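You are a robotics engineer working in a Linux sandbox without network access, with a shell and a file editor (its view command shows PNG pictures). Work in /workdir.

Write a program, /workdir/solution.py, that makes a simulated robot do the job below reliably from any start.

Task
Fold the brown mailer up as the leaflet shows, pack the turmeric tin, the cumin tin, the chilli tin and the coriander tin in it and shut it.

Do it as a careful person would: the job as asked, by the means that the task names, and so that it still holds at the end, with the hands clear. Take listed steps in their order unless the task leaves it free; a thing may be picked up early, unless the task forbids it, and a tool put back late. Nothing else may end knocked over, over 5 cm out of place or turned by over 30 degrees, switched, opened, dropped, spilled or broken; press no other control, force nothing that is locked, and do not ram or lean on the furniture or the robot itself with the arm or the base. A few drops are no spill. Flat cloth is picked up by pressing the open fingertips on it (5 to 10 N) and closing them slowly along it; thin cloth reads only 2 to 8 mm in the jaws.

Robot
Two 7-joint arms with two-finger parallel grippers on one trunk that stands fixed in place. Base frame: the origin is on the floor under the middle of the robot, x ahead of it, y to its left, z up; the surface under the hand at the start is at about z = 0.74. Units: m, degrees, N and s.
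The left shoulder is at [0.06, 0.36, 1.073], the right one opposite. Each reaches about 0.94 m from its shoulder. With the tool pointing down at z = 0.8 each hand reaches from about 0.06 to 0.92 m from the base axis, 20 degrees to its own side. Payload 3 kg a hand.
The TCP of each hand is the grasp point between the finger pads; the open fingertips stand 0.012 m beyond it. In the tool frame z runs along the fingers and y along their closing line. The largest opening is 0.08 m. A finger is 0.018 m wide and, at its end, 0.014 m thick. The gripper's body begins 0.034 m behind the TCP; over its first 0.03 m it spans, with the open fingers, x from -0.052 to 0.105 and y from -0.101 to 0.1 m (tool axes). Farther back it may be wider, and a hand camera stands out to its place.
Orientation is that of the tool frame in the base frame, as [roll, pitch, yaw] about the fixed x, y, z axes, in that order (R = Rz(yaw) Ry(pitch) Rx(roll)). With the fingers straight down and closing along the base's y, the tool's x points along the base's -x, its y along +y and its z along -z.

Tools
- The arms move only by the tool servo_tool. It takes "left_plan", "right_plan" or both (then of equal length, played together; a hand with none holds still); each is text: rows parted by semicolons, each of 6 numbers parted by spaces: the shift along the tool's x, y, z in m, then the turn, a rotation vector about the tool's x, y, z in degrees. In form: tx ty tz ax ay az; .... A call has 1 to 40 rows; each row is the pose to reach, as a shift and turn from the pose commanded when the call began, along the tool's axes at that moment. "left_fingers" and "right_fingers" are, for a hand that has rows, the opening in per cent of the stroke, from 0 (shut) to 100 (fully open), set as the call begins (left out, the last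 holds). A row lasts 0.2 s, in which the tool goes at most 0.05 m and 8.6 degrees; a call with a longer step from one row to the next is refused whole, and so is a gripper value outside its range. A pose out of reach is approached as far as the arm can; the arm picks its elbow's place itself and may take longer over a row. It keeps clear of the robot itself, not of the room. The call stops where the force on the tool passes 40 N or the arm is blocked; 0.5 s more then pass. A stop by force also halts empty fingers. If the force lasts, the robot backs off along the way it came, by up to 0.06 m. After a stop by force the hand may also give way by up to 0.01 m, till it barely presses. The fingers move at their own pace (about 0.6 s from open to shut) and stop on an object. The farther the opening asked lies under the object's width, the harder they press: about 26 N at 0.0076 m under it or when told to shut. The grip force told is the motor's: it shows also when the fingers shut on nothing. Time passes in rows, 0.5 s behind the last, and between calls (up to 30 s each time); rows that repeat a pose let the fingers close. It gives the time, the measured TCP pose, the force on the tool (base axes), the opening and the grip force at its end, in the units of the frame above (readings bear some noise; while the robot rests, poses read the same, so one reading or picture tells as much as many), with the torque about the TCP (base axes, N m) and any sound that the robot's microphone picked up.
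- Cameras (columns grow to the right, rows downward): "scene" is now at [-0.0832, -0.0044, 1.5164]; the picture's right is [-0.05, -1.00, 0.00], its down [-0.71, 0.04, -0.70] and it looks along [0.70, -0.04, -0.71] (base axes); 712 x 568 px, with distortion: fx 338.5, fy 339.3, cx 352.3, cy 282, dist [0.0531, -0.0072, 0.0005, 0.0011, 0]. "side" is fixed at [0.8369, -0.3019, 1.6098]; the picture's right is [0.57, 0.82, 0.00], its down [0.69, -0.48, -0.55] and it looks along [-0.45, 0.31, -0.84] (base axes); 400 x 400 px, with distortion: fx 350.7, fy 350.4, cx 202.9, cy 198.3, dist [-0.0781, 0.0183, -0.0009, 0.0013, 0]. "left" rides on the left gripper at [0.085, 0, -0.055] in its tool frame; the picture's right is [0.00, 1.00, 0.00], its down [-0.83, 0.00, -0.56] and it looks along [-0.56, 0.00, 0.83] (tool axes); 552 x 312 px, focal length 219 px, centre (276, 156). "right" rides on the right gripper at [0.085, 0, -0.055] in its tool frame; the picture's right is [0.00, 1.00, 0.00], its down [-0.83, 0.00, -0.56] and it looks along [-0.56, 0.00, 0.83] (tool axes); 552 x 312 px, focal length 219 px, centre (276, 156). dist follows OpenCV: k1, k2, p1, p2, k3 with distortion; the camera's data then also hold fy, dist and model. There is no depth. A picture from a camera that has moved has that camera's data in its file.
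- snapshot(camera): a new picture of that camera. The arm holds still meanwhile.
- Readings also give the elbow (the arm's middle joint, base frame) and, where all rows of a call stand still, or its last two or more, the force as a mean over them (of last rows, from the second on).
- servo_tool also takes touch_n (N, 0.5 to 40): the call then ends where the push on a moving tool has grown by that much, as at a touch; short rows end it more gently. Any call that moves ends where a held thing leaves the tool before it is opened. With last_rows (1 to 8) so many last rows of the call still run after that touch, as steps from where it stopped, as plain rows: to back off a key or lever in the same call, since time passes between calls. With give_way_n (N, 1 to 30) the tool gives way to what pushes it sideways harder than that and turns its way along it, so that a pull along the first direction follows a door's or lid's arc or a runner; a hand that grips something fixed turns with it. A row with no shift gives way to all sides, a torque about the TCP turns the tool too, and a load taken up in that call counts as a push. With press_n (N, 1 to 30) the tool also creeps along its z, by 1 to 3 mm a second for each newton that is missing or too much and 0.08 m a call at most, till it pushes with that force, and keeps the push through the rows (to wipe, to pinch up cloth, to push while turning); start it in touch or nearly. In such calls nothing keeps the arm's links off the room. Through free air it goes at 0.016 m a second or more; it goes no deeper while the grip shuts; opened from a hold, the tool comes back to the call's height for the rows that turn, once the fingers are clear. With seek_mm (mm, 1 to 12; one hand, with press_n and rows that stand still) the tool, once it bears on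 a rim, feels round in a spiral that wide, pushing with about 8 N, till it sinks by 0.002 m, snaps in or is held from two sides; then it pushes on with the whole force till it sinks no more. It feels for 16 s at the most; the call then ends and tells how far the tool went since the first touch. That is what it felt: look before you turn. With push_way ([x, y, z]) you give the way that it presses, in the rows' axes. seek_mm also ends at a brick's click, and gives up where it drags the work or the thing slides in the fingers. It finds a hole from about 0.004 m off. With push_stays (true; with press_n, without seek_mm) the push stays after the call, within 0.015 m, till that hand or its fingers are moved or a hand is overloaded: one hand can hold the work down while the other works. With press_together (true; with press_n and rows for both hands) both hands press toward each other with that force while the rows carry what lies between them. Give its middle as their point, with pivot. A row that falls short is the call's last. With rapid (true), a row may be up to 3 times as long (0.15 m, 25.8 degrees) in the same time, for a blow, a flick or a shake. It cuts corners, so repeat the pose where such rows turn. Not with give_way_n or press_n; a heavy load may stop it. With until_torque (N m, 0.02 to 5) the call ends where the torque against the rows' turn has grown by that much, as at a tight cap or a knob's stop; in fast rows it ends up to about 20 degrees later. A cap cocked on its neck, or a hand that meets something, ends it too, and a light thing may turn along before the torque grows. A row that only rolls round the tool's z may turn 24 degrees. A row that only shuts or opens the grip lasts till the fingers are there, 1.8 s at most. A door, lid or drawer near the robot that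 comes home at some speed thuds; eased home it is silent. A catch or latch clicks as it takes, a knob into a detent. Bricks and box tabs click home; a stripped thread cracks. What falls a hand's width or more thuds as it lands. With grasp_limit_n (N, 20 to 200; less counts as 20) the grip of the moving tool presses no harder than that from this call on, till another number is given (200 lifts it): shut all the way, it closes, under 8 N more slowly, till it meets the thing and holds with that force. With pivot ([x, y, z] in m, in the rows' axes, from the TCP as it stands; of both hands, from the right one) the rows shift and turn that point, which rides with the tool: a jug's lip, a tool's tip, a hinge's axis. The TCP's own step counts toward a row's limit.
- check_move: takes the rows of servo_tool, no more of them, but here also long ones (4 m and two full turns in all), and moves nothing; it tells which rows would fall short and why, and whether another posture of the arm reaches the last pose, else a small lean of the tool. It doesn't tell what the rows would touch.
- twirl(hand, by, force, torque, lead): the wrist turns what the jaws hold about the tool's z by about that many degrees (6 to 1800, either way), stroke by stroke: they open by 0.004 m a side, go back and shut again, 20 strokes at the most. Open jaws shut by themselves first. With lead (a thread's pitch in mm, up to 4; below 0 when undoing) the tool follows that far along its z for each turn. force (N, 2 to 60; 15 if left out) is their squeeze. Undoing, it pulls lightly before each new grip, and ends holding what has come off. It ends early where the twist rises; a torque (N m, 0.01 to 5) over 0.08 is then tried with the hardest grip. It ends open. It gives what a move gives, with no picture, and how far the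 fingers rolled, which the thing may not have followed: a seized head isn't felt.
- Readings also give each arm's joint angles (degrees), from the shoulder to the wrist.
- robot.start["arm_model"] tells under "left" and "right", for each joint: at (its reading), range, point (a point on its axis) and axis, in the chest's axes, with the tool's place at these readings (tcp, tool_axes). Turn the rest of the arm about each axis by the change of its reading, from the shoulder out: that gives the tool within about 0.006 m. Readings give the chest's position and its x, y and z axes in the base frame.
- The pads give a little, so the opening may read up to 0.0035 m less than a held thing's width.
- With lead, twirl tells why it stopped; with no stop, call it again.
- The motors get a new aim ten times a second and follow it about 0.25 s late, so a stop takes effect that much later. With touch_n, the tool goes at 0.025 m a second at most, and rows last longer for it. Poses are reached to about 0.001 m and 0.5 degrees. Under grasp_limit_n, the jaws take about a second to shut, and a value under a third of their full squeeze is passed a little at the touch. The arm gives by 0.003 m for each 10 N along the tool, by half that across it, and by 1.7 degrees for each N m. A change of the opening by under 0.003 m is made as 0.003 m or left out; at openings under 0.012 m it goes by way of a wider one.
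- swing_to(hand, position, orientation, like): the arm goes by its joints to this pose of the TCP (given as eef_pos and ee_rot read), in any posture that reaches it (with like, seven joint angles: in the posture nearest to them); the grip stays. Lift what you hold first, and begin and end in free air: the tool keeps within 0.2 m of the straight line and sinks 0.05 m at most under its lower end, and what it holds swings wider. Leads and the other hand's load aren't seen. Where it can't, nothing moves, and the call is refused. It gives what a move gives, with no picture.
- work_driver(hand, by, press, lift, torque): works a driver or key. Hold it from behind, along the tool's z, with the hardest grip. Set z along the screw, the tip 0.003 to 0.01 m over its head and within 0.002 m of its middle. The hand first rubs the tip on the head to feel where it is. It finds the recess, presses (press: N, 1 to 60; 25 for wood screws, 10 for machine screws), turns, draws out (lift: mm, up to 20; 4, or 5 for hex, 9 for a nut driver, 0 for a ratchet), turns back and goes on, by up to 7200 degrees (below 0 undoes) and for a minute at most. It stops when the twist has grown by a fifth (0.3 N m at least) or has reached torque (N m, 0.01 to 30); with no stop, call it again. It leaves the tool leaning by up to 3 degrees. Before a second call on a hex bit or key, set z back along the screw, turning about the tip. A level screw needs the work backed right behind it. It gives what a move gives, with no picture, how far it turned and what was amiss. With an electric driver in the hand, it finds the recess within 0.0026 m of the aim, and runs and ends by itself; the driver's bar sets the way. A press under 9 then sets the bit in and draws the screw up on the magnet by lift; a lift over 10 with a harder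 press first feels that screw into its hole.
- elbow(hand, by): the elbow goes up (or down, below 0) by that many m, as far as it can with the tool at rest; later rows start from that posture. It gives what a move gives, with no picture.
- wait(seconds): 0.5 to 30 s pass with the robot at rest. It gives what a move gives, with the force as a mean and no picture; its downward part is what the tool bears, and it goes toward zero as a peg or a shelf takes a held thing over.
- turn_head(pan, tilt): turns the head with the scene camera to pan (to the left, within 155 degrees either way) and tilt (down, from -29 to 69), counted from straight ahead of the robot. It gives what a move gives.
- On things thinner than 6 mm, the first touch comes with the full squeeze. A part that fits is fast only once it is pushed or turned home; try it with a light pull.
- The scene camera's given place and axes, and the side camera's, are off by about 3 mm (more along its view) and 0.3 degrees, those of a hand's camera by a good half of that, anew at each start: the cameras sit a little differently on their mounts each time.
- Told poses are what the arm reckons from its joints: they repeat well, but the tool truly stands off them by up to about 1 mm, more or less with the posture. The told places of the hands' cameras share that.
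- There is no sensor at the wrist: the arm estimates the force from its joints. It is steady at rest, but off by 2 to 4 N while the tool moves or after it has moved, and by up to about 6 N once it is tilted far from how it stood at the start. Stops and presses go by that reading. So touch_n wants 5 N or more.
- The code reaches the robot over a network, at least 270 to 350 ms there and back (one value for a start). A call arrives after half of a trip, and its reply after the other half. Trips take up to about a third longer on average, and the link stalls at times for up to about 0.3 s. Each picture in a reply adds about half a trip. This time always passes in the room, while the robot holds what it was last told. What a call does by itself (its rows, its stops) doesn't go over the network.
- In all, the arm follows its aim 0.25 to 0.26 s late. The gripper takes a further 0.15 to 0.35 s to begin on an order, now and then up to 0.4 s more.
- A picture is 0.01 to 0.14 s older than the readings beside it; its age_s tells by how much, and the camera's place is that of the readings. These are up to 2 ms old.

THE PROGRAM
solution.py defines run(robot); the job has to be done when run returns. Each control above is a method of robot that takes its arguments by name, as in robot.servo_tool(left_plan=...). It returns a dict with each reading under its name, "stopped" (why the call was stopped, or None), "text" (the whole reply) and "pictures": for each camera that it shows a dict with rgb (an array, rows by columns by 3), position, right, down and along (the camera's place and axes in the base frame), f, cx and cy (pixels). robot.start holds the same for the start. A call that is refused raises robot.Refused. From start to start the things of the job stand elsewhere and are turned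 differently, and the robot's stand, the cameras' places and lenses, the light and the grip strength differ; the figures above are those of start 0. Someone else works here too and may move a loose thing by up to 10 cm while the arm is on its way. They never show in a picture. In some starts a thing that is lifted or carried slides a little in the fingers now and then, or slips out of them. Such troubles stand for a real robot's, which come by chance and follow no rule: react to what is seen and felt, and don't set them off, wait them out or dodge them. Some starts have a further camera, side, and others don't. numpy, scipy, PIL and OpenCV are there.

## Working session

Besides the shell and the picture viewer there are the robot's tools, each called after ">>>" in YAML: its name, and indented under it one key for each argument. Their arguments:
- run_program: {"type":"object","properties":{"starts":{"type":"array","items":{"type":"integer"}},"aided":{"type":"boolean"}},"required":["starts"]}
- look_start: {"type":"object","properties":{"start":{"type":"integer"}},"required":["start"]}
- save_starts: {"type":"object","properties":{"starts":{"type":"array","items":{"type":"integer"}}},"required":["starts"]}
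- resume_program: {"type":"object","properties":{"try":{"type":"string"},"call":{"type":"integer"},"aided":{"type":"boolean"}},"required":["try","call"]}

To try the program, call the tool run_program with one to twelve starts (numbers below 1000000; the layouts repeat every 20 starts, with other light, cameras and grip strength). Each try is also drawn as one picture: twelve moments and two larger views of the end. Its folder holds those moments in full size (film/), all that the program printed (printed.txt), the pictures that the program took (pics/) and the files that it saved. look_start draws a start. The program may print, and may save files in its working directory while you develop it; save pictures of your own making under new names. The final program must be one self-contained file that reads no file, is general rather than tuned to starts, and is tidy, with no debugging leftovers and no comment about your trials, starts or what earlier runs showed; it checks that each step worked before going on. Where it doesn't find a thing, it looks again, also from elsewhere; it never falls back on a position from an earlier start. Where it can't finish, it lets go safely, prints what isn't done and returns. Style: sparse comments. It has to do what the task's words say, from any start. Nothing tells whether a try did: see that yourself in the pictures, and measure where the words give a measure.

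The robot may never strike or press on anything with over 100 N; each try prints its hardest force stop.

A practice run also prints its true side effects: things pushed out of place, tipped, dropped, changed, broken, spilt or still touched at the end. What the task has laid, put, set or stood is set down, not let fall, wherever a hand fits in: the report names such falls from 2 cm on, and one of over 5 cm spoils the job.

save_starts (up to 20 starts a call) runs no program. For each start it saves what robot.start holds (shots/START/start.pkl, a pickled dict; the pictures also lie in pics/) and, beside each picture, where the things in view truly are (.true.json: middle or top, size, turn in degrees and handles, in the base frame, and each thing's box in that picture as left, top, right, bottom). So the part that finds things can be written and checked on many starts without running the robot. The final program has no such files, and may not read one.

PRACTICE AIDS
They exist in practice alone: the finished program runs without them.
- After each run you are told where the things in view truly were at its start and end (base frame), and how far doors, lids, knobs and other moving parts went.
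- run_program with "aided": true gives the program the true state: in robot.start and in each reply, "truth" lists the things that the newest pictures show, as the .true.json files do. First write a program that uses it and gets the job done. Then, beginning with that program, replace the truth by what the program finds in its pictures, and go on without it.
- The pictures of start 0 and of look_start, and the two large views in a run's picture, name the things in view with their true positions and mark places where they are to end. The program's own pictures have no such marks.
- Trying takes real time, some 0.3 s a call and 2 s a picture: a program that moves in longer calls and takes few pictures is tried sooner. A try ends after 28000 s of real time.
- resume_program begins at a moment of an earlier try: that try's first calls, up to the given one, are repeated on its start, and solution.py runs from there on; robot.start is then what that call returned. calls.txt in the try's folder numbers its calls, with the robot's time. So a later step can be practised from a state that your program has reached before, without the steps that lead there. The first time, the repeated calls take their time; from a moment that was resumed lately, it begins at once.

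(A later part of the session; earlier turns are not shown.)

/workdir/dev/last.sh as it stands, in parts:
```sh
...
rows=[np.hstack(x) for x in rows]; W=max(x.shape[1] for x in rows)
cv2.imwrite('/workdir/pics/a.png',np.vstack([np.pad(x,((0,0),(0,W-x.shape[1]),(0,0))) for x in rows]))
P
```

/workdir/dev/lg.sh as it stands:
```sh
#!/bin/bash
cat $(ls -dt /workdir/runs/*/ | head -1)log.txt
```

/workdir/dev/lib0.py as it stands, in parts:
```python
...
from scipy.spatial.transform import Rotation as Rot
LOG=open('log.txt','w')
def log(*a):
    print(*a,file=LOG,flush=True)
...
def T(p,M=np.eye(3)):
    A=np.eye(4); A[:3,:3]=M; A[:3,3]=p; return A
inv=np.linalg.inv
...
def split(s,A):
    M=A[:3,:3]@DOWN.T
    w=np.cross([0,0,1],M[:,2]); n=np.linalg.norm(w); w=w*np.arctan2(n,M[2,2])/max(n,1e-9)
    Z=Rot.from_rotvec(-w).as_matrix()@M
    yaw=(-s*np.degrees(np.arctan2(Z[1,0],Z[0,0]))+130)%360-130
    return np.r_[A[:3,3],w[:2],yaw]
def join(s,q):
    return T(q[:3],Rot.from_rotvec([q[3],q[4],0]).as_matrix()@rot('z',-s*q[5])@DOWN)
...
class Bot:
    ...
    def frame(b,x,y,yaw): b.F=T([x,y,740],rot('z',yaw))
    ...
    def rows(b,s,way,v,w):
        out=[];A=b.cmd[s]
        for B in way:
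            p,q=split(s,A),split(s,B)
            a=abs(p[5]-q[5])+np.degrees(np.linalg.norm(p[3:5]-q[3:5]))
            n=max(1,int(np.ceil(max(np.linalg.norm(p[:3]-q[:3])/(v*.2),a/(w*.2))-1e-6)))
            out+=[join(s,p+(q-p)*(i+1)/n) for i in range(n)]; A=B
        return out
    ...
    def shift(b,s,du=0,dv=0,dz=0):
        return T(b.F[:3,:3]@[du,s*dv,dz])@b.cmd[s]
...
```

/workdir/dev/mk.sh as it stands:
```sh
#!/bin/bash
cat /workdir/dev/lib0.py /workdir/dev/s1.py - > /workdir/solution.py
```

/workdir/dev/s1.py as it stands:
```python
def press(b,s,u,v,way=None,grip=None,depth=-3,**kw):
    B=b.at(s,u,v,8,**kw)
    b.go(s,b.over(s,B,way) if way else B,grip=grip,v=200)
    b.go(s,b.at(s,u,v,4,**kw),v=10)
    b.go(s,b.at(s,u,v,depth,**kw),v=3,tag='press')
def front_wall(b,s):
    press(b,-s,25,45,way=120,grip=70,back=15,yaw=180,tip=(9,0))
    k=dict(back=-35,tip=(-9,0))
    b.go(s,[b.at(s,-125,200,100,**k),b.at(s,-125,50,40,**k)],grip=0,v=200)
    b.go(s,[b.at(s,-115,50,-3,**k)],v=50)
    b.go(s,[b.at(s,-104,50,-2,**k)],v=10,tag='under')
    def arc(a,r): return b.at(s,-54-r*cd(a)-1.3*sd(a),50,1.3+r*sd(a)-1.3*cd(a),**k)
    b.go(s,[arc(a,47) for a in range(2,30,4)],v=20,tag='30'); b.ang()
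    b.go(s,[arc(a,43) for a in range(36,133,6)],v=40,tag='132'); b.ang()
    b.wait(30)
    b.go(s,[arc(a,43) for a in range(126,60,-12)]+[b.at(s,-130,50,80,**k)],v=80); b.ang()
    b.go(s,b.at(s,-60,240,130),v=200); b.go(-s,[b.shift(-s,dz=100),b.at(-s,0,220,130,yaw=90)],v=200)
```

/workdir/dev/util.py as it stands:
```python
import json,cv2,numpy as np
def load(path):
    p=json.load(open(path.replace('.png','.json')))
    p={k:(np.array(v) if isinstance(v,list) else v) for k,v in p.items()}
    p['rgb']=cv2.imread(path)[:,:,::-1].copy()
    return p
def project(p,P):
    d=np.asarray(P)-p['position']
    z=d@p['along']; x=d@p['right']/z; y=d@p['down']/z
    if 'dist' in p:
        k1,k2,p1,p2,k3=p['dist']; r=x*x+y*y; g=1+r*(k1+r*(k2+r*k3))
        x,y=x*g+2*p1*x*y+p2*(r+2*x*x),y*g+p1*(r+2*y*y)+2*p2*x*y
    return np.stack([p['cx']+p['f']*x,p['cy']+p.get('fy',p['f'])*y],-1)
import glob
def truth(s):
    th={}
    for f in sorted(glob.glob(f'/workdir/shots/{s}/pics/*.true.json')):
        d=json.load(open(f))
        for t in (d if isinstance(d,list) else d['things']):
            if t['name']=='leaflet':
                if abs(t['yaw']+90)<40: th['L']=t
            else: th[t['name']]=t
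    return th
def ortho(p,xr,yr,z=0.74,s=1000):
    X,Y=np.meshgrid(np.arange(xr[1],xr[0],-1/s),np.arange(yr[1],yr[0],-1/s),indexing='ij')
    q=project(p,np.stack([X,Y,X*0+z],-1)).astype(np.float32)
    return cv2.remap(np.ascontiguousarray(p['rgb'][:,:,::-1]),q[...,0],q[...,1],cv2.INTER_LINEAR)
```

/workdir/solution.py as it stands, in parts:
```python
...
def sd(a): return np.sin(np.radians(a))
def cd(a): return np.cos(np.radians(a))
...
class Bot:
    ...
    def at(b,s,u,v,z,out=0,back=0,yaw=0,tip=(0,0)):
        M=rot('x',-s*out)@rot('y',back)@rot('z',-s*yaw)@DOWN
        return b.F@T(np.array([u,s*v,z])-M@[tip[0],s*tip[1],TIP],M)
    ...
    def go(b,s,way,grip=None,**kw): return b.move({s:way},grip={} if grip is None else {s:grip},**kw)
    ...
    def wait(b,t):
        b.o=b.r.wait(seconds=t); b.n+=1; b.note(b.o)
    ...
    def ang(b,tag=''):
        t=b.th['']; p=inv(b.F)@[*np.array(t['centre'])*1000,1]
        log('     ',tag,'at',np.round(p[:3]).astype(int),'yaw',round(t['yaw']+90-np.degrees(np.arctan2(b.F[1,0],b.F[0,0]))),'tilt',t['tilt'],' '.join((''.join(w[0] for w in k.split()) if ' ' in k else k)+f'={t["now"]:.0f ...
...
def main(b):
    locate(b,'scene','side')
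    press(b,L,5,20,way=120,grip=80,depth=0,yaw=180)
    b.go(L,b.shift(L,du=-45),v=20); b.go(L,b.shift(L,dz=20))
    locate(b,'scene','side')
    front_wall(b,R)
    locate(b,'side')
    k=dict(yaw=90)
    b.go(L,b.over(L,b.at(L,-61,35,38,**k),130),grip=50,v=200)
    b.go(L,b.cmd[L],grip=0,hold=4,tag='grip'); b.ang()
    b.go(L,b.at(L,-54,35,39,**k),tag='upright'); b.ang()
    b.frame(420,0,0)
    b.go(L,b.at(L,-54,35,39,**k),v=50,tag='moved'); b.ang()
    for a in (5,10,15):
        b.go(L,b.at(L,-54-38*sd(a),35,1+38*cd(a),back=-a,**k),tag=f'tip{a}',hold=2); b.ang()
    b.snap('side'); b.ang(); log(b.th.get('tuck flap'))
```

```bash
cd /workdir; dev/lg.sh | cut -c1-420
```

```text
frame 484.0 61.1 -3.1
       at [0 0 1] yaw 0 tilt 0 
[5] press t=11 l F[-3  1  8] w80.1  
frame 451.0 62.0 -2.5
       at [0 0 2] yaw 0 tilt 0 
[12] press t=23 l F[-6  2 18] w69.9  
[15] under t=34 r F[-15  -5   0] w0.0 ERR[-5.  -0.7 -0.4] 0.4  
[16] 30 t=36 r F[-1  0  0] w0.0  
       at [ 3 -1  1] yaw 0 tilt 0 
[17] 132 t=40 r F[-2 -1  1] w0.0  
       at [ 3 -1  1] yaw 0 tilt 0 
       at [ 3 -1  1] yaw 0 tilt 0 
frame 454.0 61.3 -1.8
       at [0 0 2] yaw 0 tilt 0 
[24] grip t=87 l F[-1 -1  0] w0.0  
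       at [0 0 2] yaw 0 tilt 0 
[25] upright t=88 l F[-1 -1  0] w0.0  
       at [0 0 2] yaw 0 tilt 0 
[26] moved t=91 l F[0 0 0] w0.0  
       at [34 61  2] yaw -2 tilt 0 
[27] tip5 t=92 l F[ 1  0 -1] w0.0  
       at [34 61  2] yaw -2 tilt 0 
[28] tip10 t=94 l F[ 1  1 -1] w0.0  
       at [34 61  2] yaw -2 tilt 0 
[29] tip15 t=95 l F[ 1 -1 -1] w0.0  
       at [34 61  2] yaw -2 tilt 0 
       at [34 61  2] yaw -2 tilt 0 
None
```

```bash
cd /workdir; grep -A14 'frame' runs/008*/log.txt | tail -14 | cut -c1-170; sed -n '/^def run/,$p' runs/009*/solution.py | head -12; python3 - <<'E'
import sys; sys.path.insert(0,'dev')
from util import *
p=load('shots/7/pics/000_scene.png'); a=ortho(p,(0.28,0.45),(-.15,.25),s=2000)
p=load('shots/7/pics/000_side.png'); c=ortho(p,(0.28,0.45),(-.15,.25),s=2000)
for im in (a,c):
    for x in range(300,450,20): cv2.putText(im,f'-{x}',(0,(450-x)*2+4),0,.4,(0,0,255))
cv2.imwrite('pics/a.png',np.hstack([a,c]))
E
```

```text
[12]  l t=22.5 p [-0.5 39.2 19.6] err [ 0.  -0.8  0.3] 0.2 F [ 0.1 -0.3 -0.2] w 80.1  
[13]  l t=26.2 p [-0.2 39.  17. ] err [ 0.2 -1.   5.7] 0.3 F [-6.   3.2 18.6] w 80.1  
[14]  r t=30.1 p [-130.3  -50.7    1.3] err [-0.8 -0.7 -0.7] 0.2 F [-2.5  0.4  0. ] w 0.0  
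       [0.448, 0.062, 0.741] -93.0 0 {}
[16]  r t=34.3 p [-120.9  -50.4    2.7] err [-2.4 -0.4 -0.3] 0.5 F [-7.9 -2.3 -0.3] w 0.0  
       [0.449, 0.062, 0.741] -92.0 0 {}
[17] a1 r t=36.1 p [-120.7  -50.4    3. ] err [-5.2 -0.4 -2.8] 1.0 F [-14.6  -1.5  -9.6] w 0.0  
       [0.449, 0.062, 0.741] -92.0 0 {}
[18] a3 r t=37.5 p [-120.6  -50.5    3.7] err [-5.1 -0.5 -3.8] 1.1 F [-13.9  -1.  -11.8] w 0.0  
       [0.449, 0.062, 0.741] -92.0 0 {'fw': 1.2}
[19] a6 r t=39.2 p [-116.2  -51.4    9.4] err [-1.  -1.4 -0.5] 0.4 F [-5.1 -2.6 -1.7] w 0.0  
       [0.452, 0.062, 0.741] -92.0 0 {'fw': 7.4}
[20] a10 r t=40.8 p [-116.   -51.2   12. ] err [-1.2 -1.2 -1.2] 0.4 F [-6.  -2.6 -1.6] w 0.0  
       [0.452, 0.062, 0.741] -92.0 0 {'fw': 10.3}
def run(robot):
    b=Bot(robot); P=b.P; b.frame(0.4525,0.062,-1.8)
    L=rot('y',15)@rot('z',-180); tl=(9,0,12.4)
    b.move(left=P(5,40,8,L,tl)); b.move(left=P(25,50,5,L,tl))
    b.move(left=P(25,50,-4,L,tl),v=.003)
    R=rot('y',-35); tp=(-9,0,12.4)
    b.move(right=[P(-125,-50,3,R,tp),P(-98,-50,5,R,tp)],v=.03); b.ang()
    def arc(a,r=42): return P(-54-r*cd(a)-1.3*sd(a),-50,1.3+r*sd(a)-1.3*cd(a),R,tp)
    lo=10
    for hi in (36,60,90,110,130):
        b.move(right=[arc(a) for a in range(lo,hi+1,2)],v=.03,tag=f'a{hi}',hold=2); b.ang('held')
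        if hi in(90,130): b.snap('right')
```

View /workdir/pics/a.png

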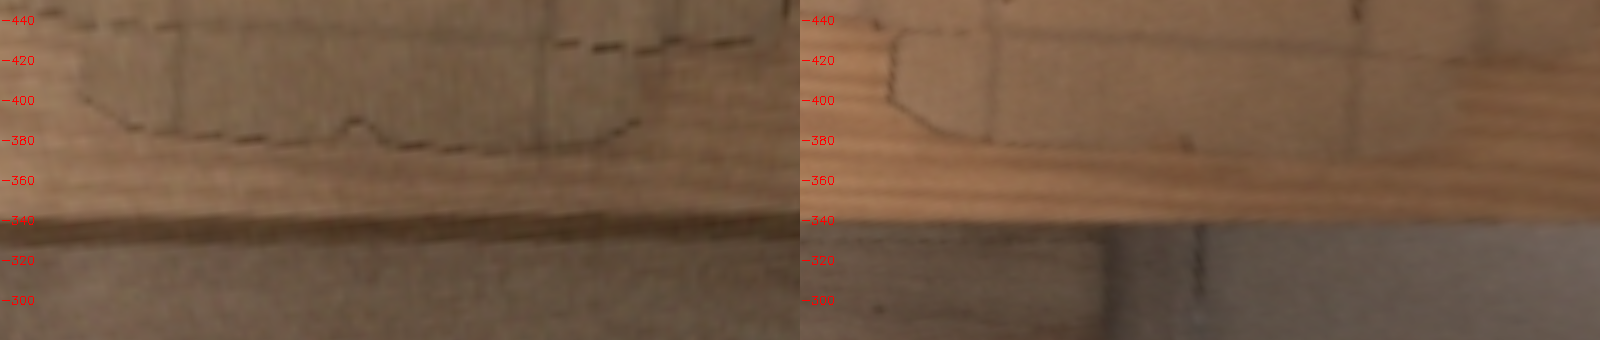

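```bash
cd /workdir; python3 - <<'E'
s=open('dev/s1.py').read()
i=s.index("    b.go(s,[b.at(s,-115,50,-3"); j=s.index("    b.wait(30)")
s=s[:i]+'''    b.go(s,[b.at(s,-125,50,-22,**k),b.at(s,-99,50,-22,**k)],v=60,tag='under')
    def arc(a,r,du=0,dz=0): return b.at(s,-54-r*cd(a)-1.3*sd(a)+du,50,1.3+r*sd(a)-1.3*cd(a)+dz,**k)
    b.go(s,[arc(a,54.5,9.8,-14) for a in range(0,52,5)],v=25,tag='50'); b.ang()
    b.go(s,[arc(a,41) for a in range(60,133,6)],v=40,tag='132'); b.ang()
'''+s[j:]
s=s.replace("arc(a,43)","arc(a,41)")
open('dev/s1.py','w').write(s)
E
sed -n '/^def main/,$p' solution.py | sed 's/du=-45/du=-85/; s/press(b,L,5,20/press(b,L,30,10/' > /tmp/e.py; dev/mk.sh < /tmp/e.py
```

```text
(no output)
```

>>> run_program:
  starts: [7]
  aided: true

```text
start 7: the program ran to its end; ended at 34 s after 16 calls; force stops 0; side effects: kit is still touched; kit left side is still touched; picture: runs/017_start7/film.png
truly, at the start (base frame, m): brown mailer middle [0.484, 0.061, 0.741], turned -93.0 degrees; turmeric tin middle [0.588, 0.27, 0.753], turned -65.0 degrees; brown mailer inside top [0.488, 0.061, 0.743], turned -93.0 degrees; cumin tin middle [0.7, 0.245, 0.753], turned -164.0 degrees; chilli tin middle [0.582, -0.232, 0.753], turned -159.0 degrees; coriander tin middle [0.658, -0.208, 0.753], turned 52.0 degrees; brown mailer left wall top middle [0.492, 0.213, 0.741], turned to 0.0 degrees (shut 90.0, open 0.0); brown mailer left outer wall middle [0.49, 0.182, 0.741], turned to -0.0 degrees (shut 90.0, open 0.0); brown mailer left inner wall middle [0.493, 0.243, 0.741], turned to 0.0 degrees (shut 90.0, open 0.0); brown mailer left front ear middle [0.41, 0.179, 0.741], turned to -0.0 degrees (shut 90.0, open 0.0); brown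 mailer left back ear middle [0.57, 0.17, 0.741], turned to 0.0 degrees (shut 90.0, open 0.0); brown mailer right inner wall middle [0.474, -0.121, 0.741], turned to 0.0 degrees (shut 90.0, open 0.0); brown mailer right back ear middle [0.558, -0.056, 0.741], turned to 0.0 degrees (shut 90.0, open 0.0); brown mailer right wall top middle [0.476, -0.091, 0.741], turned to 0.0 degrees (shut 90.0, open 0.0); brown mailer right lid wing middle [0.64, -0.049, 0.741], turned to 0.0 degrees (shut 90.0, open 0.0); brown mailer front wall middle [0.403, 0.065, 0.741], turned to 0.0 degrees (shut 90.0, open 0.0)
truly, at the end (base frame, m): brown mailer middle [0.422, 0.063, 0.741], turned -93.0 degrees; turmeric tin middle [0.588, 0.27, 0.753], turned -65.0 degrees; brown mailer inside top [0.426, 0.063, 0.743], turned -93.0 degrees; cumin tin middle [0.7, 0.245, 0.753], turned -164.0 degrees; chilli tin middle [0.582, -0.232, 0.753], turned -159.0 degrees; coriander tin middle [0.658, -0.208, 0.753], turned 52.0 degrees; brown mailer back wall middle [0.504, 0.059, 0.741], turned to 0.0 degrees (shut 90.0, open 0.0); brown mailer front wall middle [0.341, 0.067, 0.742], turned to 0.0 degrees (shut 90.0, open 0.0); brown mailer left outer wall middle [0.428, 0.184, 0.742], turned to 0.0 degrees (shut 90.0, open 0.0); brown mailer right front ear middle [0.337, -0.047, 0.742], turned to 0.0 degrees (shut 90.0, open 0.0); brown mailer left back ear middle [0.507, 0.173, 0.742], turned to 0.0 degrees (shut 90.0, open 0.0); brown mailer left wall top middle [0.429, 0.215, 0.742], turned to -0.0 degrees (shut 90.0, open 0.0); brown mailer left front ear middle [0.347, 0.18, 0.742], turned to 0.0 degrees (shut 90.0, open 0.0); brown mailer left inner wall middle [0.431, 0.245, 0.742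], turned to -0.0 degrees (shut 90.0, open 0.0); brown mailer lid middle [0.584, 0.056, 0.741], turned to -0.0 degrees (shut 90.0, open 0.0); brown mailer left lid wing middle [0.589, 0.158, 0.742], turned to 0.0 degrees (shut 90.0, open 0.0)
truly, parts that move: brown mailer left wall top turns from 90 (shut) to 0 (open) degrees: 0 at the start, 0 to 0 on the way, -0 at the end; brown mailer left outer wall turns from 90 (shut) to 0 (open) degrees: -0 at the start, -0 to -0 on the way, 0 at the end; brown mailer left inner wall turns from 90 (shut) to 0 (open) degrees: 0 at the start, 0 to 0 on the way, -0 at the end; brown mailer left front ear turns from 90 (shut) to 0 (open) degrees: -0 at the start, -0 to -0 on the way, 0 at the end; brown mailer left back ear turns from 90 (shut) to 0 (open) degrees: 0 at the start, 0 to 0 on the way, 0 at the end; brown mailer right inner wall turns from 90 (shut) to 0 (open) degrees: 0 at the start, 0 to 0 on the way, 0 at the end; brown mailer right back ear turns from 90 (shut) to 0 (open) degrees: 0 at the start, 0 to 0 on the way, 0 at the end; brown mailer right wall top turns from 90 (shut) to 0 (open) degrees: 0 at the start, 0 to 0 on the way, 0 at the end
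```

```bash
cd /workdir; dev/lg.sh | cut -c1-420
```

```text
frame 484.0 61.1 -3.1
       at [0 0 1] yaw 0 tilt 0 
[5] press t=11 l F[-3  1 10] w79.8  
frame 422.0 63.4 -2.5
       at [0 0 2] yaw 0 tilt 0 
[12] press t=26 l F[-6  4 19] w69.9  
[14] under t=32 r F[-1  0 -1] w0.0 ERR[-26.   -0.6  31.1] 0.2  
   !! ["right hand out of reach, approached as far as the arm can: row 4 (row 4: the arm would meet the robot's body; short by 0.01 m and 0.0 degrees)", "right joints allow a turn about the tool's z of: [0.0, 0.0]"] [[16.2, 28.5, 14.2, 133.7, 0.0, 31.9, -152.9], [-45.3, -54.3, 135.4, 144.5, 58.9, 1.0, 45.2]]
HALT
```

```bash
cd /workdir; dev/mk.sh <<'E'
import re
def check(b,s,way,v=200):
    D=[inv(b.cmd[s])@B for B in b.rows(s,way,v,60)]
    if len(D)>40: log('long',len(D))
    o=b.r.check_move(**{NAME[s]+'_plan':'; '.join(' '.join(f'{x:.5f}' for x in [*d[:3,3]/1000,*Rot.from_matrix(d[:3,:3]).as_rotvec(degrees=True)]) for d in D[-40:])})
    return o['text'],len(D)
def main(b):
    b.frame(0,0,0); b.strict=False
    b.go(L,b.at(L,450,330,200),v=200)
    first=True
    for yaw in (0,45,-45,180):
        b.go(R,b.at(R,400,100,120,yaw=yaw),v=200)
        for tilt in (0,12,20,30):
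            res=[]
            for x in (185,225,265):
                for y in (130,50,-50):
                    k=dict(back=-tilt,yaw=yaw,tip=(-9 if yaw<90 else 9,0))
                    zs=[40,30,20,10,0,-10,-20,-30]
                    t,n=check(b,R,[b.at(R,x,y,z,**k) for z in zs])
                    m=re.search(r'rows? (\d+)',t)
                    if m and first: log(t[:500]); first=False
                    if not m: res.append('ok')
                    else:
                        i=int(m.group(1))-1-(n-len(zs)); res.append((str(zs[i]) if i>=0 else 'no')+('b' if 'body' in t else '?'))
                res.append('|')
            log(yaw,tilt,*res)
E
```

```text
(no output)
```

>>> run_program:
  starts: [7]
  aided: true

```text
start 7: the program ran to its end; ended at 70 s after 149 calls; force stops 0; side effects: none; picture: runs/018_start7/film.png
truly, at the start (base frame, m): brown mailer middle [0.484, 0.061, 0.741], turned -93.0 degrees; turmeric tin middle [0.588, 0.27, 0.753], turned -65.0 degrees; brown mailer inside top [0.488, 0.061, 0.743], turned -93.0 degrees; cumin tin middle [0.7, 0.245, 0.753], turned -164.0 degrees; chilli tin middle [0.582, -0.232, 0.753], turned -159.0 degrees; coriander tin middle [0.658, -0.208, 0.753], turned 52.0 degrees; brown mailer left wall top middle [0.492, 0.213, 0.741], turned to 0.0 degrees (shut 90.0, open 0.0); brown mailer left outer wall middle [0.49, 0.182, 0.741], turned to -0.0 degrees (shut 90.0, open 0.0); brown mailer left inner wall middle [0.493, 0.243, 0.741], turned to 0.0 degrees (shut 90.0, open 0.0); brown mailer left front ear middle [0.41, 0.179, 0.741], turned to -0.0 degrees (shut 90.0, open 0.0); brown mailer left back ear middle [0.57, 0.17, 0.741], turned to 0.0 degrees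 (shut 90.0, open 0.0); brown mailer right inner wall middle [0.474, -0.121, 0.741], turned to 0.0 degrees (shut 90.0, open 0.0); brown mailer right back ear middle [0.558, -0.056, 0.741], turned to 0.0 degrees (shut 90.0, open 0.0); brown mailer right wall top middle [0.476, -0.091, 0.741], turned to 0.0 degrees (shut 90.0, open 0.0); brown mailer right lid wing middle [0.64, -0.049, 0.741], turned to 0.0 degrees (shut 90.0, open 0.0); brown mailer front wall middle [0.403, 0.065, 0.741], turned to 0.0 degrees (shut 90.0, open 0.0)
truly, at the end (base frame, m): brown mailer middle [0.484, 0.061, 0.741], turned -93.0 degrees; turmeric tin middle [0.588, 0.27, 0.753], turned -65.0 degrees; brown mailer inside top [0.488, 0.061, 0.743], turned -93.0 degrees; cumin tin middle [0.7, 0.245, 0.753], turned -164.0 degrees; chilli tin middle [0.582, -0.232, 0.753], turned -159.0 degrees; coriander tin middle [0.658, -0.208, 0.753], turned 52.0 degrees; brown mailer right front ear middle [0.398, -0.048, 0.741], turned to -0.0 degrees (shut 90.0, open 0.0); brown mailer right wall top middle [0.476, -0.091, 0.741], turned to 0.0 degrees (shut 90.0, open 0.0); brown mailer right inner wall middle [0.474, -0.121, 0.741], turned to 0.0 degrees (shut 90.0, open 0.0); brown mailer right outer wall middle [0.477, -0.06, 0.741], turned to -0.0 degrees (shut 90.0, open 0.0); brown mailer right back ear middle [0.558, -0.056, 0.741], turned to 0.0 degrees (shut 90.0, open 0.0); brown mailer front wall middle [0.403, 0.065, 0.741], turned to 0.0 degrees (shut 90.0, open 0.0); brown mailer left inner wall middle [0.493, 0.243, 0.741], turned to 0.0 degrees (shut 90.0, open 0.0); brown mailer left wall top middle [0.492, 0.213, 0.741], turned to 0.0 degrees (shut 90.0, open 0.0); brown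 mailer left outer wall middle [0.49, 0.182, 0.741], turned to -0.0 degrees (shut 90.0, open 0.0); brown mailer left front ear middle [0.41, 0.179, 0.741], turned to -0.0 degrees (shut 90.0, open 0.0)
truly, parts that move: brown mailer left wall top turns from 90 (shut) to 0 (open) degrees: 0 at the start, 0 to 0 on the way, 0 at the end; brown mailer left outer wall turns from 90 (shut) to 0 (open) degrees: -0 at the start, -0 to -0 on the way, -0 at the end; brown mailer left inner wall turns from 90 (shut) to 0 (open) degrees: 0 at the start, 0 to 0 on the way, 0 at the end; brown mailer left front ear turns from 90 (shut) to 0 (open) degrees: -0 at the start, -0 to -0 on the way, -0 at the end; brown mailer left back ear turns from 90 (shut) to 0 (open) degrees: 0 at the start, 0 to 0 on the way, 0 at the end; brown mailer right inner wall turns from 90 (shut) to 0 (open) degrees: 0 at the start, 0 to 0 on the way, 0 at the end; brown mailer right back ear turns from 90 (shut) to 0 (open) degrees: 0 at the start, 0 to 0 on the way, 0 at the end; brown mailer right wall top turns from 90 (shut) to 0 (open) degrees: 0 at the start, 0 to 0 on the way, 0 at the end
```

```bash
cd /workdir; dev/lg.sh | cut -c1-520
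```

```text
0 0 ok ok ok | ok ok ok | ok ok ok |
right hand would fall short: row 13, 14 (row 13: the arm would meet the robot's body; short by 0.009 m and 0.0 degrees; no clear posture reaches the last pose from here; it does with the tool turned by [0.0, 15.0, 0.0] degrees about the base axes)
0 12 -20b -20b -20b | ok ok ok | ok ok ok |
0 20 -10b -10b -10b | -30b -30b -30b | -30b -30b -30b |
0 30 0b 0b 0b | 0b 0b 0b | 0b 0b 0b |
45 0 0b 0b 0b | ok ok ok | ok ok ok |
45 12 10b 10b 10b | -20b -20b -20b | ok ok ok |
45 20 10b 10b 10b | -10b -10b -10b | -30b -30b -30b |
45 30 20b 20b 20b | 0b 0b 0b | -10b -10b -10b |
-45 0 0b 0b 0b | ok ok ok | ok ok ok |
-45 12 10b 10b 10b | -20b -20b -20b | ok ok ok |
-45 20 10b 10b 10b | -10b -10b -10b | -30b -30b -30b |
-45 30 20b 20b 20b | 0b 0b 0b | -10b -10b -10b |
180 0 ok ok ok | ok ok ok | ok ok ok |
180 12 -20b -20b -20b | ok ok ok | ok ok ok |
180 20 -10b -10b -10b | ok ok ok | ok ok ok |
180 30 -10b -10b -10b | -20b -20b -20b | ok ok ok |
```

```bash
cd /workdir; python3 - <<'E'
s=open('dev/s1.py').read()
s=s.replace("k=dict(back=-35,tip=(-9,0))","k=dict(back=-16,tip=(-9,0))")
s=s.replace("[b.at(s,-125,50,-22,**k),b.at(s,-99,50,-22,**k)],v=60,tag='under')","[b.at(s,-118,50,-14,**k),b.at(s,-110,50,-14,**k)],v=60)\n    b.go(s,b.at(s,-103,50,-14,**k),v=8,tag='under')")
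s=s.replace("b.go(s,[arc(a,54.5,9.8,-14) for a in range(0,52,5)],v=25,tag='50'); b.ang()","""for lo,hi in((0,10),(15,30),(35,60)):
        b.go(s,[arc(a,54.5,5.5,-14+a/15) for a in range(lo,hi+1,5)],v=25,tag=str(hi)); b.ang()""")
s=s.replace("range(60,133,6)","range(72,133,6)")
open('dev/s1.py','w').write(s)
E
dev/mk.sh < /tmp/e.py
```

```text
(no output)
```

>>> run_program:
  starts: [7]
  aided: true

```text
start 7: the program ran to its end; ended at 47 s after 21 calls; force stops 0; side effects: kit is still touched; kit front is still touched; kit left side is still touched; picture: runs/019_start7/film.png
truly, at the start (base frame, m): brown mailer middle [0.484, 0.061, 0.741], turned -93.0 degrees; turmeric tin middle [0.588, 0.27, 0.753], turned -65.0 degrees; brown mailer inside top [0.488, 0.061, 0.743], turned -93.0 degrees; cumin tin middle [0.7, 0.245, 0.753], turned -164.0 degrees; chilli tin middle [0.582, -0.232, 0.753], turned -159.0 degrees; coriander tin middle [0.658, -0.208, 0.753], turned 52.0 degrees; brown mailer left wall top middle [0.492, 0.213, 0.741], turned to 0.0 degrees (shut 90.0, open 0.0); brown mailer left outer wall middle [0.49, 0.182, 0.741], turned to -0.0 degrees (shut 90.0, open 0.0); brown mailer left inner wall middle [0.493, 0.243, 0.741], turned to 0.0 degrees (shut 90.0, open 0.0); brown mailer left front ear middle [0.41, 0.179, 0.741], turned to -0.0 degrees (shut 90.0, open 0.0); brown mailer left back ear middle [0.57, 0.17, 0.741], turned to 0.0 degrees (shut 90.0, open 0.0); brown mailer right inner wall middle [0.474, -0.121, 0.741], turned to 0.0 degrees (shut 90.0, open 0.0); brown mailer right back ear middle [0.558, -0.056, 0.741], turned to 0.0 degrees (shut 90.0, open 0.0); brown mailer right wall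 top middle [0.476, -0.091, 0.741], turned to 0.0 degrees (shut 90.0, open 0.0); brown mailer right lid wing middle [0.64, -0.049, 0.741], turned to 0.0 degrees (shut 90.0, open 0.0); brown mailer front wall middle [0.403, 0.065, 0.741], turned to 0.0 degrees (shut 90.0, open 0.0)
truly, at the end (base frame, m): brown mailer middle [0.426, 0.062, 0.741], turned -92.0 degrees; turmeric tin middle [0.588, 0.27, 0.753], turned -65.0 degrees; brown mailer inside top [0.43, 0.062, 0.743], turned -92.0 degrees; cumin tin middle [0.7, 0.245, 0.753], turned -164.0 degrees; chilli tin middle [0.582, -0.232, 0.753], turned -159.0 degrees; coriander tin middle [0.658, -0.208, 0.753], turned 52.0 degrees; brown mailer front wall middle [0.371, 0.064, 0.769], turned to 87.8 degrees (shut 90.0, open 0.0); brown mailer right front ear middle [0.367, -0.049, 0.768], turned to 0.0 degrees (shut 90.0, open 0.0); brown mailer back wall middle [0.508, 0.06, 0.742], turned to 0.2 degrees (shut 90.0, open 0.0); brown mailer left outer wall middle [0.43, 0.183, 0.742], turned to 0.7 degrees (shut 90.0, open 0.0); brown mailer left back ear middle [0.51, 0.173, 0.742], turned to 0.0 degrees (shut 90.0, open 0.0); brown mailer left front ear middle [0.374, 0.177, 0.768], turned to 0.0 degrees (shut 90.0, open 0.0); brown mailer left wall top middle [0.431, 0.214, 0.742], turned to -0.0 degrees (shut 90.0, open 0.0); brown mailer right outer wall middle [0.422, -0.059, 0.742], turned to 0.1 degrees (shut 90.0, open 0.0); brown mailer right wall top middle [0.421, -0.089, 0.742], turned to -0.0 degrees (shut 90.0, open 0.0); brown mailer left inner wall middle [0.431, 0.244, 0.743], turned to -0.0 degrees (shut 90.0, open 0.0)
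truly, parts that move: brown mailer left wall top turns from 90 (shut) to 0 (open) degrees: 0 at the start, 0 to 0 on the way, -0 at the end; brown mailer left outer wall turns from 90 (shut) to 0 (open) degrees: -0 at the start, -0 to 0.7 on the way, 0.7 at the end; brown mailer left inner wall turns from 90 (shut) to 0 (open) degrees: 0 at the start, 0 to 0 on the way, -0 at the end; brown mailer left front ear turns from 90 (shut) to 0 (open) degrees: -0 at the start, -0 to -0 on the way, 0 at the end; brown mailer left back ear turns from 90 (shut) to 0 (open) degrees: 0 at the start, 0 to 0 on the way, 0 at the end; brown mailer right inner wall turns from 90 (shut) to 0 (open) degrees: 0 at the start, 0 to 0 on the way, 0 at the end; brown mailer right back ear turns from 90 (shut) to 0 (open) degrees: 0 at the start, 0 to 0 on the way, 0 at the end; brown mailer right wall top turns from 90 (shut) to 0 (open) degrees: 0 at the start, 0 to 0 on the way, -0 at the end
```

```bash
cd /workdir; dev/lg.sh | cut -c1-420
```

```text
frame 484.0 61.1 -3.1
       at [0 0 1] yaw 0 tilt 0 
[5] press t=11 l F[-3  1 10] w79.8  
frame 422.0 63.4 -2.5
       at [0 0 2] yaw 0 tilt 0 
[12] press t=26 l F[-6  4 19] w69.9  
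[15] under t=37 r F[-3 -1 -2] w0.0  
[16] 10 t=38 r F[-2  0 -3] w0.0  
       at [1 0 2] yaw 1 tilt 0 fw=9
[17] 30 t=41 r F[-8 -1 -4] w0.0  
       at [ 4 -1  5] yaw 1 tilt 3 bw=4 fw=16
[18] 60 t=44 r F[-4 -1 -2] w0.0  
       at [ 4 -1  2] yaw 1 tilt 1 fw=55
[19] 132 t=46 r F[-6  0 -1] w0.0 ERR[-24.6   0.3  10. ] 0.1  
   !! ['right hand out of reach, approached as far as the arm can: row 7 (row 7: the arm would meet the other arm; short by 0.004 m and 0.0 degrees)', "right joints allow a turn about the tool's z of: [0.0, -80.0]"] [[16.3, 28.6, 14.1, 133.5, 0.1, 31.5, -152.4], [-65.1, -38.4, 131.8, 140.3, 56.3, 14.6, 22.0]]
HALT
```

```bash
cd /workdir; cat > dev/kin.py <<'E'
import numpy as np,pickle
from scipy.spatial.transform import Rotation as Rot
exec(open('/workdir/dev/lib0.py').read().replace("LOG=open('log.txt','w')","import sys; LOG=sys.stdout"))
AM=pickle.load(open('/workdir/shots/7/start.pkl','rb'))['arm_model']
def screw(ax,p,deg):
    M=Rot.from_rotvec(np.radians(deg)*ax).as_matrix(); return T(p-M@p,M)
class Arm:
    def __init__(a,s):
        m=AM[NAME[s]]; a.s=s; a.q0=np.array(m['at']); a.rng=np.array(m['range'])
        a.ax=np.array(m['axis']); a.ax/=np.linalg.norm(a.ax,axis=1)[:,None]
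        a.p=np.array(m['point'])*1000+[0,0,1073]
        a.tool=T(np.array(m['tcp'])*1000+[0,0,1073],Rot.from_matrix(np.array(m['tool_axes']).T).as_matrix())
        p,ax=a.p,a.ax; S=[]
        def cap(l,n,A,B,r):
            for t in np.linspace(0,1,max(2,int(np.linalg.norm(B-A)/20)+1)): S.append((l,n,A+(B-A)*t,r))
        b=-s*ax[5]*np.sign(ax[5][1])
        cap(2,'upper',p[1],p[2],58); cap(3,'elbow',p[3]-ax[3]*50,p[3]+ax[3]*50,58)
        cap(4,'fore',p[4]-ax[4]*384,p[4]-ax[4]*210,56)
        cap(4,'fore2',p[4]-ax[4]*200+b*40,p[4]-ax[4]*60+b*85,36)
        cap(4,'bulge',p[4]+b*40,p[4]+b*85,46)
        cap(5,'l6',p[4]-b*5,p[6]+[0,0,107],46)
        cap(5,'l6top',p[6]+[0,0,150],p[6]+[0,0,80],44)
        cap(6,'l7',p[6]+[0,0,80],p[6]+[0,0,40],44)
        W=lambda *x:(a.tool@[*x,1])[:3]
        cap(6,'knob',W(0,-s*0,-135),W(0,-70,-135),22)
        for z in(-54,-80): cap(6,'body',W(0,-81,z),W(0,81,z),21)
        cap(6,'box',W(-38,0,-56),W(-38,0,-66),17); cap(6,'cam',W(93,0,-65),W(93,0,-65),19); cap(6,'brk',W(30,0,-92),W(80,0,-72),7)
        a.S=S; a.l=np.array([x[0] for x in S]); a.c=np.array([[*x[2],1] for x in S]); a.r=np.array([x[3] for x in S])
    def fk(a,q):
        M=np.eye(4); Ms=[]; J=[]
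        for i in range(7):
            J.append((M[:3,:3]@a.ax[i],(M@[*a.p[i],1])[:3]))
            M=M@screw(a.ax[i],a.p[i],q[i]-a.q0[i]); Ms.append(M)
        E=M@a.tool
        return E,np.array(Ms),np.array([[*np.cross(w,E[:3,3]-p)/1000,*w] for w,p in J]).T
    def spheres(a,q):
        return np.einsum('nij,nj->ni',a.fk(q)[1][a.l],a.c)[:,:3]
    def ik(a,q,B,null=None):
        q=np.array(q,float)
        for _ in range(200):
            E,_,J=a.fk(q); e=np.r_[(B-E)[:3,3]/1000,Rot.from_matrix(B[:3,:3]@E[:3,:3].T).as_rotvec()]
            Jp=J.T@inv(J@J.T+1e-5*np.eye(6)); d=Jp@e
            if null is not None: d+=(np.eye(7)-Jp@J)@np.radians(null-q)*.2
            q+=np.degrees(d*min(1,.1/max(abs(d).max(),1e-9)))
            if abs(d).max()<3e-4: break
        return q
ARM={s:Arm(s) for s in(L,R)}
def clear(ql,qr):
    A,B=ARM[L],ARM[R]; d=np.linalg.norm(A.spheres(ql)[:,None]-B.spheres(qr)[None],axis=2)-A.r[:,None]-B.r[None]
    i,j=np.unravel_index(d.argmin(),d.shape); return round(d.min()),A.S[i][1],B.S[j][1]
if __name__=='__main__':
    for tag,ql,qr in [('blk',[17.3,30.8,11.9,128.3,0.4,34.9,-154.7],[18.4,-3.7,17.1,149.4,-26.9,22.2,60.6]),
      ('blk',[16.3,28.6,14.1,133.5,0.1,31.5,-152.4],[-65.1,-38.4,131.8,140.3,56.3,14.6,22.0]),
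      ('touch',[22.7,9.2,13.8,139.7,-2.4,31.2,-51.3],[-2.4,14.9,40.6,136.0,-16.4,33.3,-39.1]),
      ('ok',[28.4,5.9,5.2,143.7,-1.3,30.4,34.6],[-25.9,9.4,57.1,144.2,-16.4,32.0,45.0]),
      ('ok',[14.0,7.9,22.1,144.5,29.8,21.1,-81.4],[-10.2,19.5,49.9,133.4,-25.6,36.0,-30.9]),
      ('blk?',[5.7,8.8,30.1,143.8,63.2,22.5,-113.5],[-9.6,20.1,50.0,132.3,-26.3,38.1,-29.8]),
      ('touch',[13.3,7.9,22.9,144.4,29.0,21.1,-80.5],[-6.3,17.1,45.3,139.3,1.8,18.9,-55.0])]:
        print(tag,clear(ql,qr),ARM[L].fk(ql)[0][:3,3],ARM[R].fk(qr)[0][:3,3])
    print(ARM[L].ax,ARM[L].rng)
E
python3 dev/kin.py
```

```text
blk (8, 'bulge', 'body') [474.5 105.5 757.2] [447.6 -85.2 937.4]
blk (7, 'bulge', 'l7') [446.7 105.7 757.1] [355.6  15.6 791.5]
touch (-19, 'fore2', 'box') [450.9  65.2 880.8] [450.5 -36.8 880.9]
ok (5, 'body', 'body') [449.5 100.2 882.6] [ 448.  -109.5  884.3]
ok (-17, 'fore2', 'box') [451.9  68.8 881.4] [449.8 -20.  882.5]
blk? (-31, 'fore2', 'box') [450.1  66.  880.9] [448.8 -17.4 882.9]
touch (-13, 'fore2', 'box') [452.   67.2 882.4] [450.1  -7.3 881.1]
[[ 0.   0.  -1. ]
 [ 0.2  1.   0. ]
 [ 0.3 -0.1 -1. ]
 [ 0.3  0.9  0. ]
 [-0.8  0.3  0.6]
 [ 0.3  0.9 -0. ]
 [-0.   0.   1. ]] [[-164.  164.]
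 [ -99.   99.]
 [-164.  164.]
 [   6.  174.]
 [-164.  164.]
 [ -33.  179.]
 [-209.  119.]]
```

```bash
cd /workdir; python3 - <<'E'
s=open('dev/kin.py').read()
s=s.replace("p,ax=a.p,a.ax; S=[]","p,ax=a.p,a.ax.copy(); S=[]; ax[4]*=-s")
open('dev/kin.py','w').write(s)
E
python3 dev/kin.py | head -7
```

```text
blk (8, 'bulge', 'body') [474.5 105.5 757.2] [447.6 -85.2 937.4]
blk (7, 'bulge', 'l7') [446.7 105.7 757.1] [355.6  15.6 791.5]
touch (-6, 'box', 'box') [450.9  65.2 880.8] [450.5 -36.8 880.9]
ok (5, 'body', 'body') [449.5 100.2 882.6] [ 448.  -109.5  884.3]
ok (-3, 'box', 'box') [451.9  68.8 881.4] [449.8 -20.  882.5]
blk? (6, 'box', 'box') [450.1  66.  880.9] [448.8 -17.4 882.9]
touch (-1, 'box', 'box') [452.   67.2 882.4] [450.1  -7.3 881.1]
```

```bash
cd /workdir; cat >> dev/kin.py <<'E'
def stand(s,q):
    A=ARM[s]; c=A.spheres(q); k=A.l>=3
    d=np.linalg.norm(np.maximum(0,np.c_[c[k,0]-155,c[k,2]-740]),axis=1)-A.r[k]
    return round(d.min())
def table(s,q):
    A=ARM[s]; c=A.spheres(q); d=c[:,2]-740-A.r; i=d.argmin(); return round(d[i]),A.S[i][1]
def margin(s,q):
    d=np.minimum(q-ARM[s].rng[:,0],ARM[s].rng[:,1]-q); return round(d.min()),int(d.argmin())+1
class Fake:
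    def __init__(f,null=0):
        f.q={s:ARM[s].q0.copy() for s in(L,R)}; f.c={s:ARM[s].fk(f.q[s])[0] for s in(L,R)}; f.start=f.out(); f.worst=[]
    def out(f):
        o=dict(time=0,stopped=None,text='',pictures={})
        for s in(L,R):
            n=NAME[s]; o.update({n+'_eef_pos':f.c[s][:3,3]/1000,n+'_ee_rot':Rot.from_matrix(f.c[s][:3,:3]).as_euler('xyz',degrees=True),n+'_width':0,n+'_force':np.zeros(3),n+'_joint angles':f.q[s].round(1)})
        return o
    def servo_tool(f,**a):
        P={s:[np.array(r.split(),float) for r in a[NAME[s]+'_plan'].split(';')] for s in(L,R) if NAME[s]+'_plan' in a}; c0=dict(f.c)
        for i in range(len(list(P.values())[0])):
            for s in P:
                f.c[s]=c0[s]@T(P[s][i][:3]*1000,Rot.from_rotvec(P[s][i][3:],degrees=True).as_matrix()); f.q[s]=ARM[s].ik(f.q[s],f.c[s])
            f.worst.append((clear(f.q[L],f.q[R]),min(stand(s,f.q[s]) for s in P),min(margin(s,f.q[s])+(NAME[s][0],) for s in P),min(table(s,f.q[s]) for s in P)))
        return f.out()
    def swing_to(f,hand,position,orientation,like=None):
        s=L if hand=='left' else R; f.c[s]=T(np.array(position)*1000,Rot.from_euler('xyz',orientation,degrees=True).as_matrix())
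        f.q[s]=ARM[s].ik(like,f.c[s],np.array(like,float)); return f.out()
    def wait(f,seconds): return f.out()
    def report(f):
        w=f.worst; f.worst=[]
        return ('arms',min(x[0] for x in w),'stand',min(x[1] for x in w),'joint',min(x[2] for x in w),'table',min(x[3] for x in w)) if w else ''
def dry(verbose=True):
    f=Fake(); b=Bot(f); b.ang=lambda *a:None; b.snap=lambda *a:None
    b.rep=lambda tag,hs:print(tag,*f.report()) if tag and verbose else None
    return f,b
E
cat > /tmp/d.py <<'E'
import sys; sys.path.insert(0,'dev')
from kin import *
exec(open('dev/s1.py').read())
f,b=dry(); b.frame(484,61,-3)
press(b,L,30,10,way=120,grip=80,depth=0,yaw=180)
b.go(L,b.shift(L,du=-85),v=20); b.go(L,b.shift(L,dz=20)); b.frame(422,63.4,-2.5)
b.wait=lambda t:print(f.q)
front_wall(b,R)
E
python3 /tmp/d.py
```

```text
press arms (128, 'l6', 'body') stand 277 joint (33, 4, 'l') table (45, 'body')
press arms (149, 'l6top', 'body') stand 221 joint (30, 4, 'l') table (31, 'cam')
under arms (60, 'bulge', 'l6') stand 24 joint (-2, 4, 'r') table (13, 'cam')
10 arms (57, 'bulge', 'l6') stand 34 joint (13, 3, 'r') table (13, 'cam')
30 arms (48, 'bulge', 'l6') stand 44 joint (14, 3, 'r') table (26, 'cam')
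60 arms (27, 'bulge', 'l7') stand 62 joint (15, 3, 'r') table (45, 'cam')
132 arms (-10, 'bulge', 'l6') stand 93 joint (11, 3, 'r') table (60, 'cam')
{1: array([  16.4,   29.3,   13.9,  133.5,   -0.1,   31.3, -153. ]), -1: array([-100.5,  -27.3,  152.5,  141.9,  -15.1,    5. ,   73.1])}
```

```bash
cd /workdir; cat >> dev/kin.py <<'E'
def family(s,B,q=None):
    A=ARM[s]; E=A.fk(A.q0)[0]; q=A.q0
    mid=join(s,np.r_[560,s*100,950,0,0,split(s,B)[5]/2])
    for X,Y in((E,mid),(mid,B)):
        p,r=split(s,X),split(s,Y)
        for t in np.linspace(0,1,8): q=A.ik(q,join(s,p+(r-p)*t))
    out=[q]
    for sg in(1,-1):
        x=q; prev=None
        for _ in range(14):
            n=np.linalg.svd(A.fk(x)[2])[2][-1]
            if prev is None: n*=sg*np.sign(n[0]-n[2]+1e-9)
            elif n@prev<0: n=-n
            prev=n; x=A.ik(x+n*14,B)
            out=out+[x] if sg>0 else [x]+out
    return out
def elbow(s,q): return (ARM[s].fk(q)[1][2]@[*ARM[s].p[3],1])[:3]
E
cat > /tmp/d.py <<'E'
import sys; sys.path.insert(0,'dev')
from kin import *
f,b=dry()
np.set_printoptions(precision=0)
for x in (320,480):
    b.frame(x,0,0)
    H=b.at(L,0,45,0,back=15,yaw=180,tip=(9,0)); P=b.at(R,-25,50,31,back=-16,tip=(-9,0))
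    fl=family(L,H)[::3]; fr=family(R,P)[::3]
    for q in fl: print('L',q,elbow(L,q),margin(L,q))
    for q in fr: print('R',q,elbow(R,q),margin(R,q),[clear(p,q)[0] for p in fl])
E
python3 /tmp/d.py
```

```text
L [ -49.  116.   76.  139. -102.  100.  -87.] [301. 518. 919.] (-17, 2)
L [-41.  88.  72. 139. -87.  75. -85.] [ 350.  510. 1060.] (11, 2)
L [-30.  62.  63. 140. -70.  50. -90.] [ 352.  446. 1191.] (34, 4)
L [ -15.   42.   51.  142.  -49.   32. -102.] [ 318.  364. 1274.] (32, 4)
L [   3.   30.   38.  145.  -22.   24. -120.] [ 274.  299. 1312.] (29, 4)
L [  24.   25.   22.  146.    4.   22. -139.] [ 232.  251. 1328.] (28, 4)
L [  48.   23.    2.  145.   26.   24. -155.] [ 191.  211. 1332.] (29, 4)
L [  74.   25.  -21.  143.   45.   30. -168.] [ 144.  173. 1327.] (31, 4)
L [  99.   33.  -44.  141.   61.   41. -178.] [  81.  130. 1304.] (31, 7)
L [ 118.   52.  -62.  139.   78.   60. -185.] [  -5.   86. 1239.] (24, 7)
R [ -41.   91.   75.  155. -119.   92.  115.] [ 349. -509. 1045.] (4, 7) [-7, -7, -7, -7, -7, -7, -29, -40, -37, -57]
R [ -32.   63.   73.  153. -107.   67.  124.] [ 348. -450. 1197.] (-5, 7) [-7, -7, -7, -7, -7, -7, -29, -40, -40, -57]
R [-18.  37.  63. 152. -98.  42. 130.] [ 291. -359. 1304.] (-11, 7) [-7, -7, -7, -7, -7, -7, -29, -40, -42, -57]
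R [  6.  21.  40. 151. -91.  25. 132.] [ 228. -288. 1344.] (-13, 7) [-7, -7, -7, -7, -7, -7, -29, -40, -43, -57]
R [ 35.  17.  12. 151. -86.  15. 131.] [ 187. -249. 1353.] (-12, 7) [-7, -7, -7, -7, -7, -7, -29, -40, -43, -57]
R [ 64.  17. -16. 152. -81.   8. 129.] [ 153. -219. 1353.] (-10, 7) [-7, -7, -7, -7, -7, -7, -29, -40, -42, -57]
R [ 90.  21. -40. 154. -67.  -1. 120.] [ 112. -189. 1347.] (-1, 7) [-7, -7, -7, -7, -7, -7, -29, -40, -38, -57]
R [102.  23. -47. 159. -37.  -5.  96.] [  83. -176. 1342.] (15, 4) [-7, -7, -7, -7, -7, -7, -29, -40, -36, -57]
R [104.  23. -42. 161.  -5.  -6.  70.] [  69. -173. 1340.] (13, 4) [-7, -7, -7, -7, -7, -7, -29, -40, -36, -57]
R [104.  23. -34. 160.  28.  -5.  45.] [  59. -166. 1336.] (14, 4) [-7, -7, -7, -7, -7, -7, -29, -40, -36, -57]
L [ -40.  131.   95.  116. -111.  116. -106.] [300. 453. 872.] (-32, 2)
L [ -39.  105.   83.  115.  -92.   93. -102.] [347. 488. 984.] (-6, 2)
L [ -33.   79.   70.  116.  -73.   70. -105.] [ 367.  467. 1107.] (20, 2)
L [ -21.   57.   55.  118.  -51.   52. -114.] [ 356.  403. 1205.] (42, 2)
L [  -4.   43.   37.  121.  -27.   41. -129.] [ 325.  329. 1261.] (53, 4)
L [  17.   35.   17.  122.   -3.   37. -145.] [ 289.  263. 1285.] (52, 4)
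L [  41.   34.   -5.  121.   19.   39. -160.] [ 250.  205. 1289.] (49, 7)
L [  65.   39.  -28.  119.   39.   45. -173.] [ 204.  148. 1275.] (36, 7)
L [  85.   51.  -50.  117.   59.   58. -184.] [ 148.   88. 1231.] (25, 7)
L [  99.   72.  -68.  116.   79.   77. -190.] [  89.   42. 1143.] (19, 7)
R [ -42.   83.   75.  137. -112.   77.   99.] [ 349. -511. 1092.] (16, 2) [-7, -7, -7, -7, -7, -11, -35, -40, -55, -70]
R [-31.  56.  65. 135. -99.  52. 105.] [ 339. -442. 1221.] (14, 7) [-7, -7, -7, -7, -7, -11, -35, -40, -55, -70]
R [-12.  36.  46. 135. -88.  31. 107.] [ 300. -352. 1294.] (12, 7) [-7, -7, -7, -7, -7, -11, -35, -40, -55, -70]
R [ 13.  27.  20. 136. -76.  17. 103.] [ 261. -284. 1319.] (16, 7) [-7, -7, -7, -7, -7, -11, -35, -40, -55, -70]
R [ 39.  25.  -5. 138. -61.   8.  94.] [ 227. -234. 1324.] (25, 7) [-7, -7, -7, -7, -7, -11, -35, -40, -55, -70]
R [ 58.  26. -21. 142. -35.   2.  75.] [ 196. -198. 1322.] (32, 4) [-7, -7, -7, -7, -7, -11, -35, -40, -55, -70]
R [ 68.  28. -25. 144.  -4.  -0.  50.] [ 172. -176. 1318.] (30, 4) [-7, -7, -7, -7, -7, -11, -35, -40, -55, -70]
R [ 76.  30. -27. 142.  28.   1.  25.] [ 151. -155. 1310.] (32, 4) [-7, -7, -7, -7, -7, -11, -35, -40, -55, -70]
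R [ 88.  35. -35. 138.  58.   7.   2.] [ 116. -126. 1293.] (36, 4) [-7, -7, -7, -7, -7, -11, -35, -40, -55, -75]
R [107.  48. -52. 135.  80.  21. -11.] [  46.  -85. 1248.] (39, 4) [-7, -7, -7, -7, -7, -11, -35, -40, -55, -101]
```

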